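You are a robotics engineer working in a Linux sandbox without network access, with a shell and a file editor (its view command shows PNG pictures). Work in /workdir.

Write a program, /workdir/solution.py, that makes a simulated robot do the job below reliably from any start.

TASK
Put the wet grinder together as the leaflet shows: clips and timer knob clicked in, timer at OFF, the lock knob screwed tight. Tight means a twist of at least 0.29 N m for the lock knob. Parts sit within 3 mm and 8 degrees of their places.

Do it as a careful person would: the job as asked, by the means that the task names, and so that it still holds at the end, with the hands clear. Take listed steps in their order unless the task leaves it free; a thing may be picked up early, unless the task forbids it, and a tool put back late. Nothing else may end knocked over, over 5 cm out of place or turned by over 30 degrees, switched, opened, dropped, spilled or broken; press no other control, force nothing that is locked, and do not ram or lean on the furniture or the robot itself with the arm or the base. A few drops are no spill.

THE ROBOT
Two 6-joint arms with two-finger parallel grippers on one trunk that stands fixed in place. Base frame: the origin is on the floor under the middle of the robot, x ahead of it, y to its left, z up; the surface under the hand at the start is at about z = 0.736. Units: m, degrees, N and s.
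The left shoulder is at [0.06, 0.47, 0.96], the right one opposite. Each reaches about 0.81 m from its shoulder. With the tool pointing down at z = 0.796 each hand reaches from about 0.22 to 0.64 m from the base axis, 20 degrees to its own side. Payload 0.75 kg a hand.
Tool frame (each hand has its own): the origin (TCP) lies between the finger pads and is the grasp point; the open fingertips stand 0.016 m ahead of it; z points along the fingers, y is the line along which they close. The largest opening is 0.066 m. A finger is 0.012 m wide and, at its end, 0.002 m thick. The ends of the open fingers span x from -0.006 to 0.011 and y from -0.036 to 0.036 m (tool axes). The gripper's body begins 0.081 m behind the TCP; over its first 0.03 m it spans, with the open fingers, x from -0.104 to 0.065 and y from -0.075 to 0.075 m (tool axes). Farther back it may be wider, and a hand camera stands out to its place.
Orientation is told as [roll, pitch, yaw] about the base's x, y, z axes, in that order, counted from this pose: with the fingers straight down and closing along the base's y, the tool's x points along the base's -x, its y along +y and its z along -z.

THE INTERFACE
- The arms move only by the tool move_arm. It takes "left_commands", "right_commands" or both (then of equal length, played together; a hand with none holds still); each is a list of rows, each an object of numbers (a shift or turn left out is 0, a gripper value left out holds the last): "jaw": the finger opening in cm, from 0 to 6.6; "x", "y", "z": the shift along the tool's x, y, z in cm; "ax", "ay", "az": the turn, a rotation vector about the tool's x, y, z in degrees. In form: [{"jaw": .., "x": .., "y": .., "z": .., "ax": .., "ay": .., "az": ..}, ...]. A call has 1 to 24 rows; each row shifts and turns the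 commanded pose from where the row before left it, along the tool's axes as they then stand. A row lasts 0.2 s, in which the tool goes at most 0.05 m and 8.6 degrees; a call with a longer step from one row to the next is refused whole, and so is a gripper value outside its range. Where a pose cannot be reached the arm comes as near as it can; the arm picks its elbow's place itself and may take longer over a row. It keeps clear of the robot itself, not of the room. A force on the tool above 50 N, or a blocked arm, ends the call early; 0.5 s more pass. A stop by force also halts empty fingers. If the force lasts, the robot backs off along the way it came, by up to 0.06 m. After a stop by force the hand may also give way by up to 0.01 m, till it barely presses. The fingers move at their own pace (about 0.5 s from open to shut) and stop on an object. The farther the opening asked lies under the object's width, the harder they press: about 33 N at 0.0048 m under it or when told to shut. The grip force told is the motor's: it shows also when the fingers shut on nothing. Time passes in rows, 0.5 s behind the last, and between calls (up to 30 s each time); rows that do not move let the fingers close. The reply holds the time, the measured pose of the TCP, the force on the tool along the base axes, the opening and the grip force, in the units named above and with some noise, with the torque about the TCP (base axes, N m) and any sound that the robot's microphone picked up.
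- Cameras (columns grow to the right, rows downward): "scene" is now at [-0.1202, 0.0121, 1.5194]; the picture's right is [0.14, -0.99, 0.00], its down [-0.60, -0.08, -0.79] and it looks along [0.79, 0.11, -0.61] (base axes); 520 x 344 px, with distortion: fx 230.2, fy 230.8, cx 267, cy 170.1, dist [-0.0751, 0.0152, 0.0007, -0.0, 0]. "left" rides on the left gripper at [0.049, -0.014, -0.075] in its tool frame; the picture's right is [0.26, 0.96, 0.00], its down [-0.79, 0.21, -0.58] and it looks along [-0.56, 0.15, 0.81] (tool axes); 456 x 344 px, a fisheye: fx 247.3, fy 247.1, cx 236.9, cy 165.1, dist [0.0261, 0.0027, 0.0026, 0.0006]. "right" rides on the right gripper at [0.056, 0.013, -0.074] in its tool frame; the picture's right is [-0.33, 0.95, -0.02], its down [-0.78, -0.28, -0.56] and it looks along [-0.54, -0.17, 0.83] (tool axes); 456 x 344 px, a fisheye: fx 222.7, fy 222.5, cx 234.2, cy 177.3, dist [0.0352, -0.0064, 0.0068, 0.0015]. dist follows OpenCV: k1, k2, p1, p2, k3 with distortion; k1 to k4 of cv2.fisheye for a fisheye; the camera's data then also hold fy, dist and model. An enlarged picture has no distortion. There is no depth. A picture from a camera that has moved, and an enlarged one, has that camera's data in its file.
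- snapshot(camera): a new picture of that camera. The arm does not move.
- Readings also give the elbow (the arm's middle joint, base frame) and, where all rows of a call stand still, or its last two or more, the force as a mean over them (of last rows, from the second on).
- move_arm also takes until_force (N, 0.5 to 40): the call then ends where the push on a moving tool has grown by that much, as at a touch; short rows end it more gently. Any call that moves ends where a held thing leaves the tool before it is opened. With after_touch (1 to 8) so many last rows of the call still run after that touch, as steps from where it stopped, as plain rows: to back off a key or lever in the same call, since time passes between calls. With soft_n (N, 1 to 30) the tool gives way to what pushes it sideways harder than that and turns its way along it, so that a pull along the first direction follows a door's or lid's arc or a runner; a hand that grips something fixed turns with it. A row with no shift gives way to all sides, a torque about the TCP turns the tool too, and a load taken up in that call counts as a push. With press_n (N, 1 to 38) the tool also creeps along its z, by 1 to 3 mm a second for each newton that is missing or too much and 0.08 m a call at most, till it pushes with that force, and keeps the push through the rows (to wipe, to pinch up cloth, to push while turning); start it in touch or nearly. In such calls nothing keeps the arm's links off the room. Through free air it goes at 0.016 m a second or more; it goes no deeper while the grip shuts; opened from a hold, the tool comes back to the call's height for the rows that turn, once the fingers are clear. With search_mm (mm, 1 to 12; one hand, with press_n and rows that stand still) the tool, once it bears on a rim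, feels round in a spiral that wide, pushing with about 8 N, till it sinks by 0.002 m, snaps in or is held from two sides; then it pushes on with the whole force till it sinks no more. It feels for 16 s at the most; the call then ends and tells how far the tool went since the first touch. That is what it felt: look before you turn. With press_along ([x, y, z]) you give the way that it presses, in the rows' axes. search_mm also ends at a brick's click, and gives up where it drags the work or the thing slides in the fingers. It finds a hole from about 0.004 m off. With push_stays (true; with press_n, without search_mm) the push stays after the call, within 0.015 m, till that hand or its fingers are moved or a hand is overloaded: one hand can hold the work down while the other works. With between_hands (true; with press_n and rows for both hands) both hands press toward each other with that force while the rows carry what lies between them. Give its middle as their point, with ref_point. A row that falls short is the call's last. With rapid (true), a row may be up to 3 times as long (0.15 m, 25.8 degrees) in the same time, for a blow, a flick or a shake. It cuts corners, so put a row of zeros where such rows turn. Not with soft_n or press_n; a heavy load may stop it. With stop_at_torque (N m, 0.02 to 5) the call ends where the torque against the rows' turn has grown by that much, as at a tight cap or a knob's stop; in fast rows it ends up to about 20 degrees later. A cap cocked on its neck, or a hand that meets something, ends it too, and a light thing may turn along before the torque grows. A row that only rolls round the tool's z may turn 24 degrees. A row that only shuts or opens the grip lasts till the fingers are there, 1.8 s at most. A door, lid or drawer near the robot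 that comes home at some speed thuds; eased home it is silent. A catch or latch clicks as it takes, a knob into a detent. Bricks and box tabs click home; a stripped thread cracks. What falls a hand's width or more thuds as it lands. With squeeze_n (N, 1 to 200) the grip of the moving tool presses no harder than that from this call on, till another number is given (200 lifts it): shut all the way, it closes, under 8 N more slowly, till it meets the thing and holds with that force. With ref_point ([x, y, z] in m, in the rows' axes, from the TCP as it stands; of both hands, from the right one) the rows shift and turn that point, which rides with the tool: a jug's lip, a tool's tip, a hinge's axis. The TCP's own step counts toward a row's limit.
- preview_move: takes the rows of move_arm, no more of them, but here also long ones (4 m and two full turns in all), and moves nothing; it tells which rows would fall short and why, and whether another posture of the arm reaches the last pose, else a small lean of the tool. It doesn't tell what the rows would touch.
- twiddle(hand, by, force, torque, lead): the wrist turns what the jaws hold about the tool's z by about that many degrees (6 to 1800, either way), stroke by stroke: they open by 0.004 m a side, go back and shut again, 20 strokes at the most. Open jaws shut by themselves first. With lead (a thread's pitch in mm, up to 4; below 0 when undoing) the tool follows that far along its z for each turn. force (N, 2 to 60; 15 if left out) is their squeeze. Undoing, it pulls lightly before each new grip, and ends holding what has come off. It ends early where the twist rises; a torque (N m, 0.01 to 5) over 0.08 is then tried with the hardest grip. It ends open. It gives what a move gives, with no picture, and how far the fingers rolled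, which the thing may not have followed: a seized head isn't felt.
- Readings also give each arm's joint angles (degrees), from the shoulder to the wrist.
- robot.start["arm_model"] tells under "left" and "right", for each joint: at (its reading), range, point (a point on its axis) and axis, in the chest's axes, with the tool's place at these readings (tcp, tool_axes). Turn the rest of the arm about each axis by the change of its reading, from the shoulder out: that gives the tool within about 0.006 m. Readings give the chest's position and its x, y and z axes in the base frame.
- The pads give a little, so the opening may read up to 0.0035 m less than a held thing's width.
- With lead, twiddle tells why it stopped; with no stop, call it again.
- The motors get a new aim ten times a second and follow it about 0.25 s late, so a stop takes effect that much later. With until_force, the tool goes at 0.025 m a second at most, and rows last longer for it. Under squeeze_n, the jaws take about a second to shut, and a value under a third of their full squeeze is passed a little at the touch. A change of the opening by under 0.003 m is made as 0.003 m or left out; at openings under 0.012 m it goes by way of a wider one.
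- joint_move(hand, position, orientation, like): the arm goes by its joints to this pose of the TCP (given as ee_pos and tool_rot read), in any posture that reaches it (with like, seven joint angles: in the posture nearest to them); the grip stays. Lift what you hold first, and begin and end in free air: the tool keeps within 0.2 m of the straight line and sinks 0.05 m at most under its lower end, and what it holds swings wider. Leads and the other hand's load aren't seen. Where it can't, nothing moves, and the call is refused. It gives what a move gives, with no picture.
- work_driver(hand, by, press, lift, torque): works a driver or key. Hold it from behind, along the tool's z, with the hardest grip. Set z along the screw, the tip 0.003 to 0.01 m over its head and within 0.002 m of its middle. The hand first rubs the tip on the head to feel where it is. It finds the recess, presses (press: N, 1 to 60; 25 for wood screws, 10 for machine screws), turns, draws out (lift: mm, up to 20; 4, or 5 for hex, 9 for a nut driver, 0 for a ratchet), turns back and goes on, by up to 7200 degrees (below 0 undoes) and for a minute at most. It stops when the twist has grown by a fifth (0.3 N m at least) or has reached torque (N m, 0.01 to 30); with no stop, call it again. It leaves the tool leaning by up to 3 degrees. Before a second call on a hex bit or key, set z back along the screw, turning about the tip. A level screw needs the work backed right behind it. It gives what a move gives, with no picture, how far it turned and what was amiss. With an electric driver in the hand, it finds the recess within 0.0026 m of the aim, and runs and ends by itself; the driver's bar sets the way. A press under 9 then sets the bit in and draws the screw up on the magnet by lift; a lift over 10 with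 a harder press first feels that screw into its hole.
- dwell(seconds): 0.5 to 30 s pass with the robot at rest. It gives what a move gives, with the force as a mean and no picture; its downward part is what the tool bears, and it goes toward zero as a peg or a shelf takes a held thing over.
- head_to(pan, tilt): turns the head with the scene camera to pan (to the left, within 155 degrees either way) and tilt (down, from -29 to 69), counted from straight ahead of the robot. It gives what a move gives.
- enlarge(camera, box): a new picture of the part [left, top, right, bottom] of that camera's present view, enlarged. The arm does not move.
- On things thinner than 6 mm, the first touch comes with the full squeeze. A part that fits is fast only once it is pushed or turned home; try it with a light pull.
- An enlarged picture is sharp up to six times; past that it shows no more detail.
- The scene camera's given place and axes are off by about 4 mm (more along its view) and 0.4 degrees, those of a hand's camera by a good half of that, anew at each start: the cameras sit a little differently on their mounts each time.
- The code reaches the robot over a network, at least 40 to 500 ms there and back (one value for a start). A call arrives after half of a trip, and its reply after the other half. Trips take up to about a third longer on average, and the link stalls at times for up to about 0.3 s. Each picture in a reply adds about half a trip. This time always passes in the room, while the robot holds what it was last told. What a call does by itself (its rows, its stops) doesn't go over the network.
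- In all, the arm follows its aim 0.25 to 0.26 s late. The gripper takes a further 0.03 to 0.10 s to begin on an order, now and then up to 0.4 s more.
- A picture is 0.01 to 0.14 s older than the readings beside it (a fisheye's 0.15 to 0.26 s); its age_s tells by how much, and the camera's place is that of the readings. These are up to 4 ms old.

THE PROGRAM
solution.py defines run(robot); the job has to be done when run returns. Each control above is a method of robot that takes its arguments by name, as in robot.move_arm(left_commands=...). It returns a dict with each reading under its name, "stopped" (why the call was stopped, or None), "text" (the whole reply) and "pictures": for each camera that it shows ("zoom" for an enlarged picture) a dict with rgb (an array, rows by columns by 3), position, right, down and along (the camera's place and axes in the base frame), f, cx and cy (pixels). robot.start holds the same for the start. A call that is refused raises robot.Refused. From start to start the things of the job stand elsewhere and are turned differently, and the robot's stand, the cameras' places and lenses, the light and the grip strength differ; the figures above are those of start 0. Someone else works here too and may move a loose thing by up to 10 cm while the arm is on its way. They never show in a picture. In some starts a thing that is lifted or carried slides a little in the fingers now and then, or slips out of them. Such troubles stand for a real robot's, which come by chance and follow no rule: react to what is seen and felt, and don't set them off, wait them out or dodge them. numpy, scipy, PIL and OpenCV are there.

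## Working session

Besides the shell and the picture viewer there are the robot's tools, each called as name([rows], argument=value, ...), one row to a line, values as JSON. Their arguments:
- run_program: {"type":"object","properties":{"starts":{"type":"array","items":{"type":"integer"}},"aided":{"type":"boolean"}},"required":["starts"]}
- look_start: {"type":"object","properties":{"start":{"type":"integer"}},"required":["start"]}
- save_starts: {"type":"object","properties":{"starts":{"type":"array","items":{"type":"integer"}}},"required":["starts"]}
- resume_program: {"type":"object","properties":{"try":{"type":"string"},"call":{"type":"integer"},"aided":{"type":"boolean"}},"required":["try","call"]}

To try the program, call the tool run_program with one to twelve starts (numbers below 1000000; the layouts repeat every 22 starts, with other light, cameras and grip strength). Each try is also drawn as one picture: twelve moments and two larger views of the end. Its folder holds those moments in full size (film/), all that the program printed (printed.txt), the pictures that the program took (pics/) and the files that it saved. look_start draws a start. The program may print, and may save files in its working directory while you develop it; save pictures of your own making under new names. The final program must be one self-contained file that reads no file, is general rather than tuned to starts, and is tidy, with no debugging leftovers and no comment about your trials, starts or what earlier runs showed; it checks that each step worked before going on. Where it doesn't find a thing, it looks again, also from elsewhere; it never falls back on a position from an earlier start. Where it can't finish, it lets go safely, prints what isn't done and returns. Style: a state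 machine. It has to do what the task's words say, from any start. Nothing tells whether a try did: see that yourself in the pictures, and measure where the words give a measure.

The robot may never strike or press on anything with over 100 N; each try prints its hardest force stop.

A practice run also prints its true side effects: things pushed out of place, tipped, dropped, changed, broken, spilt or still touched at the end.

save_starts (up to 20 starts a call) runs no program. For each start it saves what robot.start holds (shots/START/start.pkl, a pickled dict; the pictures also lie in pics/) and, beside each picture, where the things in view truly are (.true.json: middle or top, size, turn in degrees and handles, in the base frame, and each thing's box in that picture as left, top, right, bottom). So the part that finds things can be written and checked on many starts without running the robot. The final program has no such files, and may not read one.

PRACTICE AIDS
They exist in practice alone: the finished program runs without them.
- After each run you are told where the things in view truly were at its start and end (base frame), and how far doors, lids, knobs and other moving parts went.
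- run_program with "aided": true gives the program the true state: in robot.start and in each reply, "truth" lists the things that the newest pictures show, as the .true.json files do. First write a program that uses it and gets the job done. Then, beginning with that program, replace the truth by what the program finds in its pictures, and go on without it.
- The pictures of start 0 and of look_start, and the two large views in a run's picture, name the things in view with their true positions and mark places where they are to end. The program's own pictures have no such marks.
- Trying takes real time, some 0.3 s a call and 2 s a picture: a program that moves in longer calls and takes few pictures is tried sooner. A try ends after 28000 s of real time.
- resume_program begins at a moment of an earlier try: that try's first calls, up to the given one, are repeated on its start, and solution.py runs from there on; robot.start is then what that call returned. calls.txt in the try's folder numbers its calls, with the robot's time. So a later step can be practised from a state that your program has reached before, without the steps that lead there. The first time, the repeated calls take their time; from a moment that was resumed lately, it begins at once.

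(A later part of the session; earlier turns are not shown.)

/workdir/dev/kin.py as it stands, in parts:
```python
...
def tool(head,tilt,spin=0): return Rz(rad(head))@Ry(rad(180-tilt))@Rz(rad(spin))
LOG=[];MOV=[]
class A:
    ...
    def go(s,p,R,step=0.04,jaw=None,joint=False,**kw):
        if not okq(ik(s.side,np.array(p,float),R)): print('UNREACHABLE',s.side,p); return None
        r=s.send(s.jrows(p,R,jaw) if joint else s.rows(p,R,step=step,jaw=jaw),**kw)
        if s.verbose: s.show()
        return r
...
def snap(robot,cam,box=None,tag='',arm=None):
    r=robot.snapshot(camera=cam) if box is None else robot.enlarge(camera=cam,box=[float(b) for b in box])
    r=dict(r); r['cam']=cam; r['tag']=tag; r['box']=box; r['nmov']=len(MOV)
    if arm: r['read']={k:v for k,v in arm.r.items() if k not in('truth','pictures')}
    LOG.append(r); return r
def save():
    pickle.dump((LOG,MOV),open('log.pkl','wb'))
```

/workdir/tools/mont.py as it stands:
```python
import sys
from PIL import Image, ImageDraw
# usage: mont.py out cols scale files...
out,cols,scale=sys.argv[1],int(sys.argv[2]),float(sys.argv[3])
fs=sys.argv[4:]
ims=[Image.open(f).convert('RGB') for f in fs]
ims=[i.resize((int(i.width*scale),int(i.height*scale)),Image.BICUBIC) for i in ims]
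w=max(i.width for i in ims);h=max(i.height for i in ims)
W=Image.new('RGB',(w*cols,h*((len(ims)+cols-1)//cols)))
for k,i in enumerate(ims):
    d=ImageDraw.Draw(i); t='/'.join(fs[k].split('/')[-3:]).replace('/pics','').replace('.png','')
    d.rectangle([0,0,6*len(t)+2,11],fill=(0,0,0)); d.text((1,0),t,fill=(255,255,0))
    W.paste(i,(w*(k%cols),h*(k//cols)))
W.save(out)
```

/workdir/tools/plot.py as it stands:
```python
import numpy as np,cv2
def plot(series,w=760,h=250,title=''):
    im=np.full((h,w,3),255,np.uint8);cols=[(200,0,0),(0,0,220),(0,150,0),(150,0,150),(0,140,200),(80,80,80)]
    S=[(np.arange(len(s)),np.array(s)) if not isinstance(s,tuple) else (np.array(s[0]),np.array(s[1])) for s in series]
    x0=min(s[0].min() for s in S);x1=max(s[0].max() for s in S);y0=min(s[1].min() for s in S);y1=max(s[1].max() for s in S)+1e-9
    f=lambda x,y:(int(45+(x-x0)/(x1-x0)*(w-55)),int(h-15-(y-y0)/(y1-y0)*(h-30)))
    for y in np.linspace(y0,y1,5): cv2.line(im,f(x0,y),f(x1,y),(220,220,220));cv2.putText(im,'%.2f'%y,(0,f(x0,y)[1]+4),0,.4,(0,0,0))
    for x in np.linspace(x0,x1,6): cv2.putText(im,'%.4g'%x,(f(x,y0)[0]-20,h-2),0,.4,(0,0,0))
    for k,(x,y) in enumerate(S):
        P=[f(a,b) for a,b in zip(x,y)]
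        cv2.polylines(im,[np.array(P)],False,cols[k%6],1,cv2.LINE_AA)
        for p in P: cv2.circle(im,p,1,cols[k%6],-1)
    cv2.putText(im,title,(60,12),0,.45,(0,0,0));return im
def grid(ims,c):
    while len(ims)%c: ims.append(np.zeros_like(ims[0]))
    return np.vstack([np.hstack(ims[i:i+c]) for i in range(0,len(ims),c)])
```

View /tmp/a.png

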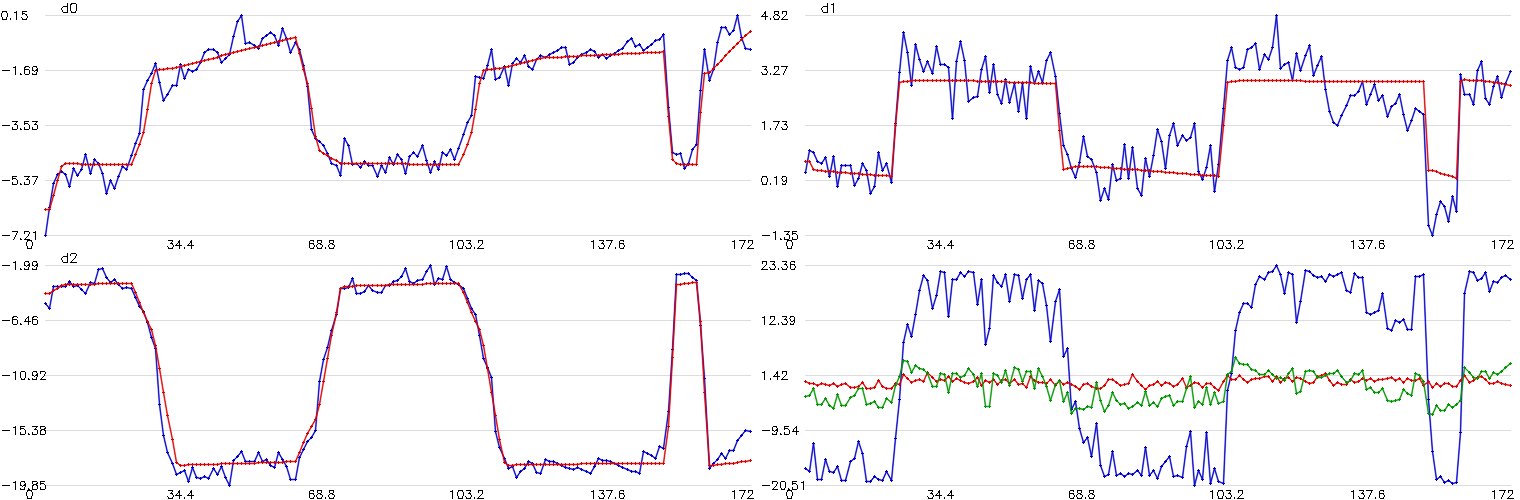

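```bash
cd /workdir
python3 - <<'E'
import json,glob,numpy as np
for s in range(12):
    T={}
    for c in ['scene','left','right']:
        for t in json.load(open(f'shots/{s}/pics/000_{c}.true.json'))['things']:
            T[t['name']]=t
    print(s,' '.join('%s %s'%(n.split()[-1][:4],','.join('%d'%round(v*1000) for v in T[n]['size'])) for n in ['grinder motor base','grinder drum','roller cradle','drum cover','roller stone','drive coupling','batter wiper','lock knob','timer knob','pressure sleeve','parts board'] if n in T), [(t['name'][:9],t['tilt']) for t in T.values() if t['tilt'] and 'clip' not in t['name'] or ('clip' in t['name'] and t['tilt']!=90)])
E
```

```text
0 base 242,275,218 drum 191,191,89 crad 153,112,64 cove 194,194,25 ston 61,56,56 coup 52,50,12 wipe 20,51,43 knob 41,41,28 knob 35,33,24 boar 286,367,13 [('roller st', 10)]
1 base 243,276,219 drum 192,192,89 crad 154,113,64 cove 194,194,25 ston 61,56,56 coup 53,50,12 wipe 20,51,43 knob 41,41,28 knob 35,33,24 boar 299,399,14 [('roller st', 11)]
2 base 233,264,209 drum 183,183,86 crad 147,108,61 cove 186,186,24 ston 59,54,54 coup 50,48,11 wipe 20,49,41 knob 39,39,27 knob 34,32,23 slee 20,19,19 [('roller st', 5)]
3 base 236,269,213 drum 186,186,87 crad 149,110,62 cove 189,189,25 ston 60,55,55 coup 51,49,11 wipe 20,50,42 knob 40,40,27 knob 34,32,24 slee 21,20,19 [('roller st', 4)]
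4 base 244,278,220 drum 193,193,90 crad 154,113,64 cove 195,195,25 ston 62,57,57 coup 53,50,12 wipe 21,51,43 knob 41,41,28 knob 35,33,24 boar 313,397,15 [('roller st', 11)]
5 base 233,265,210 drum 183,183,86 crad 147,108,61 cove 186,186,24 ston 59,54,54 coup 50,48,11 wipe 20,49,41 knob 39,39,27 knob 34,32,23 boar 315,383,15 [('roller st', 6)]
6 base 237,270,214 drum 187,187,87 crad 150,110,63 cove 190,190,25 ston 60,55,55 coup 51,49,11 wipe 20,50,42 knob 40,40,28 knob 34,33,24 slee 21,20,19 [('roller st', 5)]
7 base 232,264,209 drum 183,183,85 crad 147,108,61 cove 186,186,24 ston 58,54,54 coup 50,48,11 wipe 19,49,41 knob 39,39,27 knob 33,32,23 slee 20,19,19 [('roller st', 10)]
8 base 243,276,218 drum 191,191,89 crad 153,113,64 cove 194,194,25 ston 61,56,56 coup 52,50,12 wipe 20,51,43 knob 41,41,28 knob 35,33,24 slee 21,20,19 [('roller st', 7)]
9 base 247,280,222 drum 194,194,91 crad 156,115,65 cove 197,197,26 ston 62,57,57 coup 53,51,12 wipe 21,52,43 knob 41,41,29 knob 36,34,25 boar 281,396,14 [('roller st', 8), ('axle clip', 0)]
10 base 246,280,221 drum 194,194,91 crad 156,114,65 cove 197,197,26 ston 62,57,57 coup 53,51,12 wipe 21,52,43 knob 41,41,29 knob 35,34,25 slee 22,21,20 [('roller st', 8)]
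11 base 240,272,216 drum 189,189,88 crad 151,111,63 cove 192,192,25 ston 60,56,56 coup 52,49,12 wipe 20,50,42 knob 40,40,28 knob 35,33,24 boar 279,385,13 [('roller st', 11)]
```

```bash
cd /workdir; grep -o '{"name": "axle clip[^}]*}' shots/9/pics/000_scene.true.json; cat > dev/e7.py <<'E'
def sproj(c,P):
    R=np.array([c['right'],c['down'],c['along']]);x=(np.array(P)-c['position'])@R.T;u=x[...,:2]/x[...,2:]
    r2=(u**2).sum(-1,keepdims=True);k=c['dist'];return u*(1+k[0]*r2+k[1]*r2**2)*[c['f'],c['fy']]+[c['cx'],c['cy']],x[...,2]
def run(robot):
    L=A(robot,'left');R=A(robot,'right');L.verbose=R.verbose=False
    L.go([0.25,0.62,1.05],tool(30,0),joint=True)
    R.go([0.25,-0.62,1.05],tool(-30,0),joint=True)
    robot.head_to(pan=0,tilt=47)
    r=snap(robot,'scene',tag='scene');c=r['pictures']['scene'];T={t['name']:np.array(t['centre']) for t in r['truth']}
    def z(P,half,tag):
        u,d=sproj(c,P);h=half/d*c['f'];snap(robot,'scene',[u[0]-h,u[1]-h*.66,u[0]+h,u[1]+h*.66],tag=tag)
    z(T['grinder motor base']-[0,0,.02],.24,'base')
    z(T['roller cradle']+[-.05,-.04,0],.18,'far')
    z((T['drive coupling']+T['lock knob'])/2+[.04,0,0],.18,'near')
    z((T['grinder drum']+T['drum cover'])/2,.3,'left')
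    save()
E
cat dev/kin.py dev/e7.py > solution.py
```

```text
{"name": "axle clip", "centre": [0.368, -0.277, 0.762], "size": [0.01, 0.026, 0.024], "yaw": 25.0, "tilt": 0, "foot_top_z": [0.75, 0.774], "box": [325, 178, 332, 184]}
{"name": "axle clip", "centre": [0.404, -0.306, 0.762], "size": [0.01, 0.026, 0.024], "yaw": 40.0, "tilt": 0, "foot_top_z": [0.75, 0.774]}
```

run_program(starts=[9,11,7], aided=true)

```text
start 9: the program ran to its end; ended at 9 s after 8 calls; force stops 0; side effects: none; picture: runs/010_start9/film.png
truly, at the start (base frame, m): grinder motor base middle [0.464, -0.025, 0.851], turned -105.0 degrees; drive coupling middle [0.319, -0.24, 0.756], turned 156.0 degrees; grinder drum middle [0.374, 0.299, 0.795], turned -61.0 degrees; seal collar middle [0.306, -0.312, 0.755], turned 138.0 degrees; roller cradle middle [0.594, -0.287, 0.783], turned 132.0 degrees; roller stone middle [0.469, -0.258, 0.778], turned 94.0 degrees; batter wiper middle [0.614, -0.399, 0.772], turned 120.0 degrees; roller stone middle [0.475, -0.333, 0.779], turned 80.0 degrees; batter wiper middle [0.425, -0.375, 0.772], turned 2.0 degrees; thrust washer middle [0.301, -0.396, 0.755], turned -64.0 degrees; drum cover middle [0.64, 0.259, 0.763], turned -22.0 degrees; axle clip middle [0.368, -0.277, 0.762], turned 25.0 degrees; axle clip middle [0.404, -0.306, 0.762], turned 40.0 degrees; lock knob middle [0.331, -0.439, 0.765], turned 145.0 degrees; timer knob middle [0.365, -0.399, 0.763], turned -122.0 degrees; parts board middle [0.474, -0.347, 0.747], turned -86.0 degrees
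truly, at the end (base frame, m): grinder motor base middle [0.464, -0.025, 0.851], turned -105.0 degrees; drive coupling middle [0.319, -0.24, 0.756], turned 156.0 degrees; grinder drum middle [0.374, 0.299, 0.795], turned -61.0 degrees; seal collar middle [0.306, -0.312, 0.755], turned 138.0 degrees; roller cradle middle [0.594, -0.287, 0.783], turned 132.0 degrees; roller stone middle [0.469, -0.258, 0.778], turned 94.0 degrees; batter wiper middle [0.614, -0.399, 0.772], turned 120.0 degrees; roller stone middle [0.475, -0.333, 0.779], turned 80.0 degrees; batter wiper middle [0.425, -0.375, 0.772], turned 2.0 degrees; thrust washer middle [0.301, -0.396, 0.755], turned -64.0 degrees; drum cover middle [0.64, 0.259, 0.763], turned -22.0 degrees; axle clip middle [0.368, -0.277, 0.762], turned 25.0 degrees; axle clip middle [0.404, -0.306, 0.762], turned 40.0 degrees; lock knob middle [0.331, -0.439, 0.765], turned 145.0 degrees; timer knob middle [0.365, -0.399, 0.763], turned -122.0 degrees

start 11: the program ran to its end; ended at 11 s after 8 calls; force stops 1, the hardest at 50 N; side effects: none; picture: runs/010_start11/film.png
truly, at the start (base frame, m): grinder motor base middle [0.596, -0.011, 0.853], turned -83.0 degrees; drive coupling middle [0.359, -0.193, 0.76], turned 165.0 degrees; grinder drum middle [0.48, 0.319, 0.799], turned -44.0 degrees; seal collar middle [0.349, -0.269, 0.759], turned 68.0 degrees; roller cradle middle [0.651, -0.256, 0.786], turned -149.0 degrees; roller stone middle [0.52, -0.213, 0.782], turned 90.0 degrees; batter wiper middle [0.603, -0.367, 0.776], turned -175.0 degrees; roller stone middle [0.519, -0.306, 0.782], turned 90.0 degrees; batter wiper middle [0.516, -0.383, 0.776], turned -80.0 degrees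; thrust washer middle [0.374, -0.339, 0.759], turned -29.0 degrees; drum cover middle [0.725, 0.28, 0.767], turned -136.0 degrees; axle clip middle [0.45, -0.187, 0.759], turned 94.0 degrees; axle clip middle [0.416, -0.228, 0.759], turned 102.0 degrees; lock knob middle [0.354, -0.398, 0.768], turned -10.0 degrees; timer knob middle [0.431, -0.374, 0.766], turned 67.0 degrees; parts board middle [0.518, -0.302, 0.752], turned -90.0 degrees
truly, at the end (base frame, m): grinder motor base middle [0.596, -0.011, 0.853], turned -83.0 degrees; drive coupling middle [0.359, -0.193, 0.76], turned 165.0 degrees; grinder drum middle [0.48, 0.319, 0.799], turned -44.0 degrees; seal collar middle [0.349, -0.269, 0.759], turned 68.0 degrees; roller cradle middle [0.651, -0.256, 0.786], turned -149.0 degrees; roller stone middle [0.52, -0.213, 0.782], turned 90.0 degrees; batter wiper middle [0.603, -0.367, 0.776], turned -175.0 degrees; roller stone middle [0.519, -0.306, 0.782], turned 90.0 degrees; batter wiper middle [0.516, -0.383, 0.776], turned -80.0 degrees; thrust washer middle [0.374, -0.339, 0.759], turned -29.0 degrees; drum cover middle [0.725, 0.28, 0.767], turned -136.0 degrees; axle clip middle [0.45, -0.187, 0.759], turned 94.0 degrees; axle clip middle [0.416, -0.228, 0.759], turned 102.0 degrees; lock knob middle [0.354, -0.398, 0.768], turned -10.0 degrees; timer knob middle [0.431, -0.374, 0.766], turned 67.0 degrees
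STOP stopped in row 14 (right hand): the force on the tool passed its limit at 50 N (the readings are from after the stop); the commanded pose is now the measured one

start 7: the program ran to its end; ended at 10 s after 8 calls; force stops 0; side effects: none; picture: runs/010_start7/film.png
truly, at the start (base frame, m): grinder motor base middle [0.574, 0.039, 0.842], turned 86.0 degrees; drive coupling middle [0.418, -0.191, 0.752], turned 61.0 degrees; grinder drum middle [0.397, 0.275, 0.79], turned 10.0 degrees; seal collar middle [0.416, -0.269, 0.751], turned 128.0 degrees; roller cradle middle [0.681, -0.268, 0.777], turned -81.0 degrees; roller stone middle [0.569, -0.224, 0.774], turned 89.0 degrees; batter wiper middle [0.676, -0.412, 0.767], turned 173.0 degrees; roller stone middle [0.555, -0.31, 0.773], turned 82.0 degrees; batter wiper middle [0.481, -0.332, 0.767], turned 49.0 degrees; pressure sleeve middle [0.529, 0.416, 0.756], turned -174.0 degrees; thrust washer middle [0.389, -0.3, 0.751], turned -71.0 degrees; drum cover middle [0.629, 0.339, 0.759], turned -143.0 degrees; axle clip middle [0.485, -0.211, 0.758], turned 34.0 degrees; axle clip middle [0.454, -0.224, 0.751], turned 52.0 degrees; lock knob middle [0.401, -0.381, 0.76], turned 76.0 degrees; timer knob middle [0.447, -0.352, 0.758], turned -13.0 degrees
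truly, at the end (base frame, m): grinder motor base middle [0.574, 0.039, 0.842], turned 86.0 degrees; drive coupling middle [0.418, -0.191, 0.752], turned 61.0 degrees; grinder drum middle [0.397, 0.275, 0.79], turned 10.0 degrees; seal collar middle [0.416, -0.269, 0.751], turned 128.0 degrees; roller cradle middle [0.681, -0.268, 0.777], turned -81.0 degrees; roller stone middle [0.569, -0.224, 0.774], turned 89.0 degrees; batter wiper middle [0.676, -0.412, 0.767], turned 173.0 degrees; roller stone middle [0.555, -0.31, 0.773], turned 82.0 degrees; batter wiper middle [0.481, -0.332, 0.767], turned 49.0 degrees; pressure sleeve middle [0.529, 0.416, 0.756], turned -174.0 degrees; thrust washer middle [0.389, -0.3, 0.751], turned -71.0 degrees; drum cover middle [0.629, 0.339, 0.759], turned -143.0 degrees; axle clip middle [0.485, -0.211, 0.758], turned 34.0 degrees; axle clip middle [0.454, -0.224, 0.751], turned 52.0 degrees; lock knob middle [0.401, -0.381, 0.76], turned 76.0 degrees; timer knob middle [0.447, -0.352, 0.758], turned -13.0 degrees
```

```bash
cd /workdir; ls -d runs/* | tail -3; python3 tools/mont.py /tmp/a.png 3 1 $(for k in 004_scene 005_zoom 006_zoom 007_zoom; do for d in $(ls -d runs/* | tail -3); do echo $d/pics/$k.png; done; done)
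```

```text
runs/010_start11
runs/010_start7
runs/010_start9Traceback (most recent call last):
  File "/workdir/tools/mont.py", line 6, in <module>
    ims=[Image.open(f).convert('RGB') for f in fs]
         ~~~~~~~~~~^^^
    fp = builtins.open(filename, "rb")
FileNotFoundError: [Errno 2] No such file or directory: 'runs/010_start11/pics/004_scene.png'
```

View /tmp/a.png

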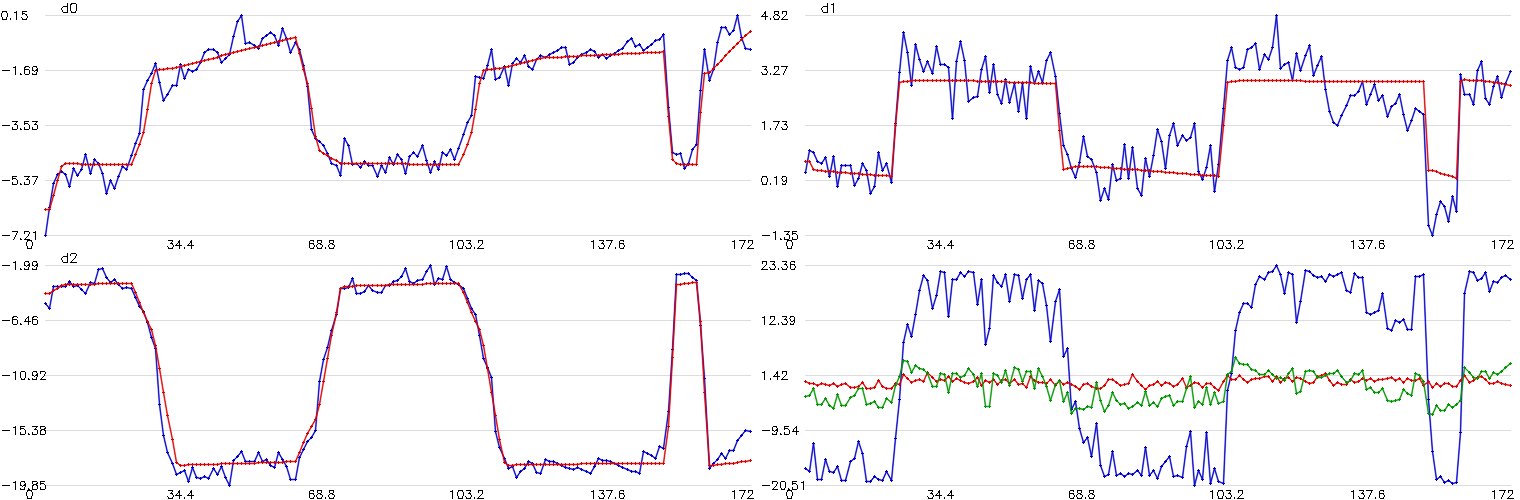

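```bash
cd /workdir; python3 tools/mont.py /tmp/a.png 3 1 $(for k in 4 6 7; do for d in $(ls -d runs/* | tail -3); do ls $d/pics/*.png | sed -n ${k}p; done; done); python3 - <<'E'
import pickle
LOG,MOV=pickle.load(open('/workdir/runs/010_start11/log.pkl','rb'))
print({k:v for k,v in MOV[1]['r'].items() if k.startswith('right_')})
E
```

```text
{'right_ee_pos': [0.2756, -0.5886, 1.0619], 'right_tool_rot': [4.0, -2.4, -20.9], 'right_contact_force': [-1.4, 4.6, 1.8], 'right_moment': [-0.45, -0.24, -0.01], 'right_gripper_width': 0.0653, 'right_grip_force': 0.1, 'right_joint angles': [-32.3, -22.4, 0.0, 112.3, 4.4, 88.7, -11.6], 'right_elbow': [0.01, -0.438, 1.2599]}
```

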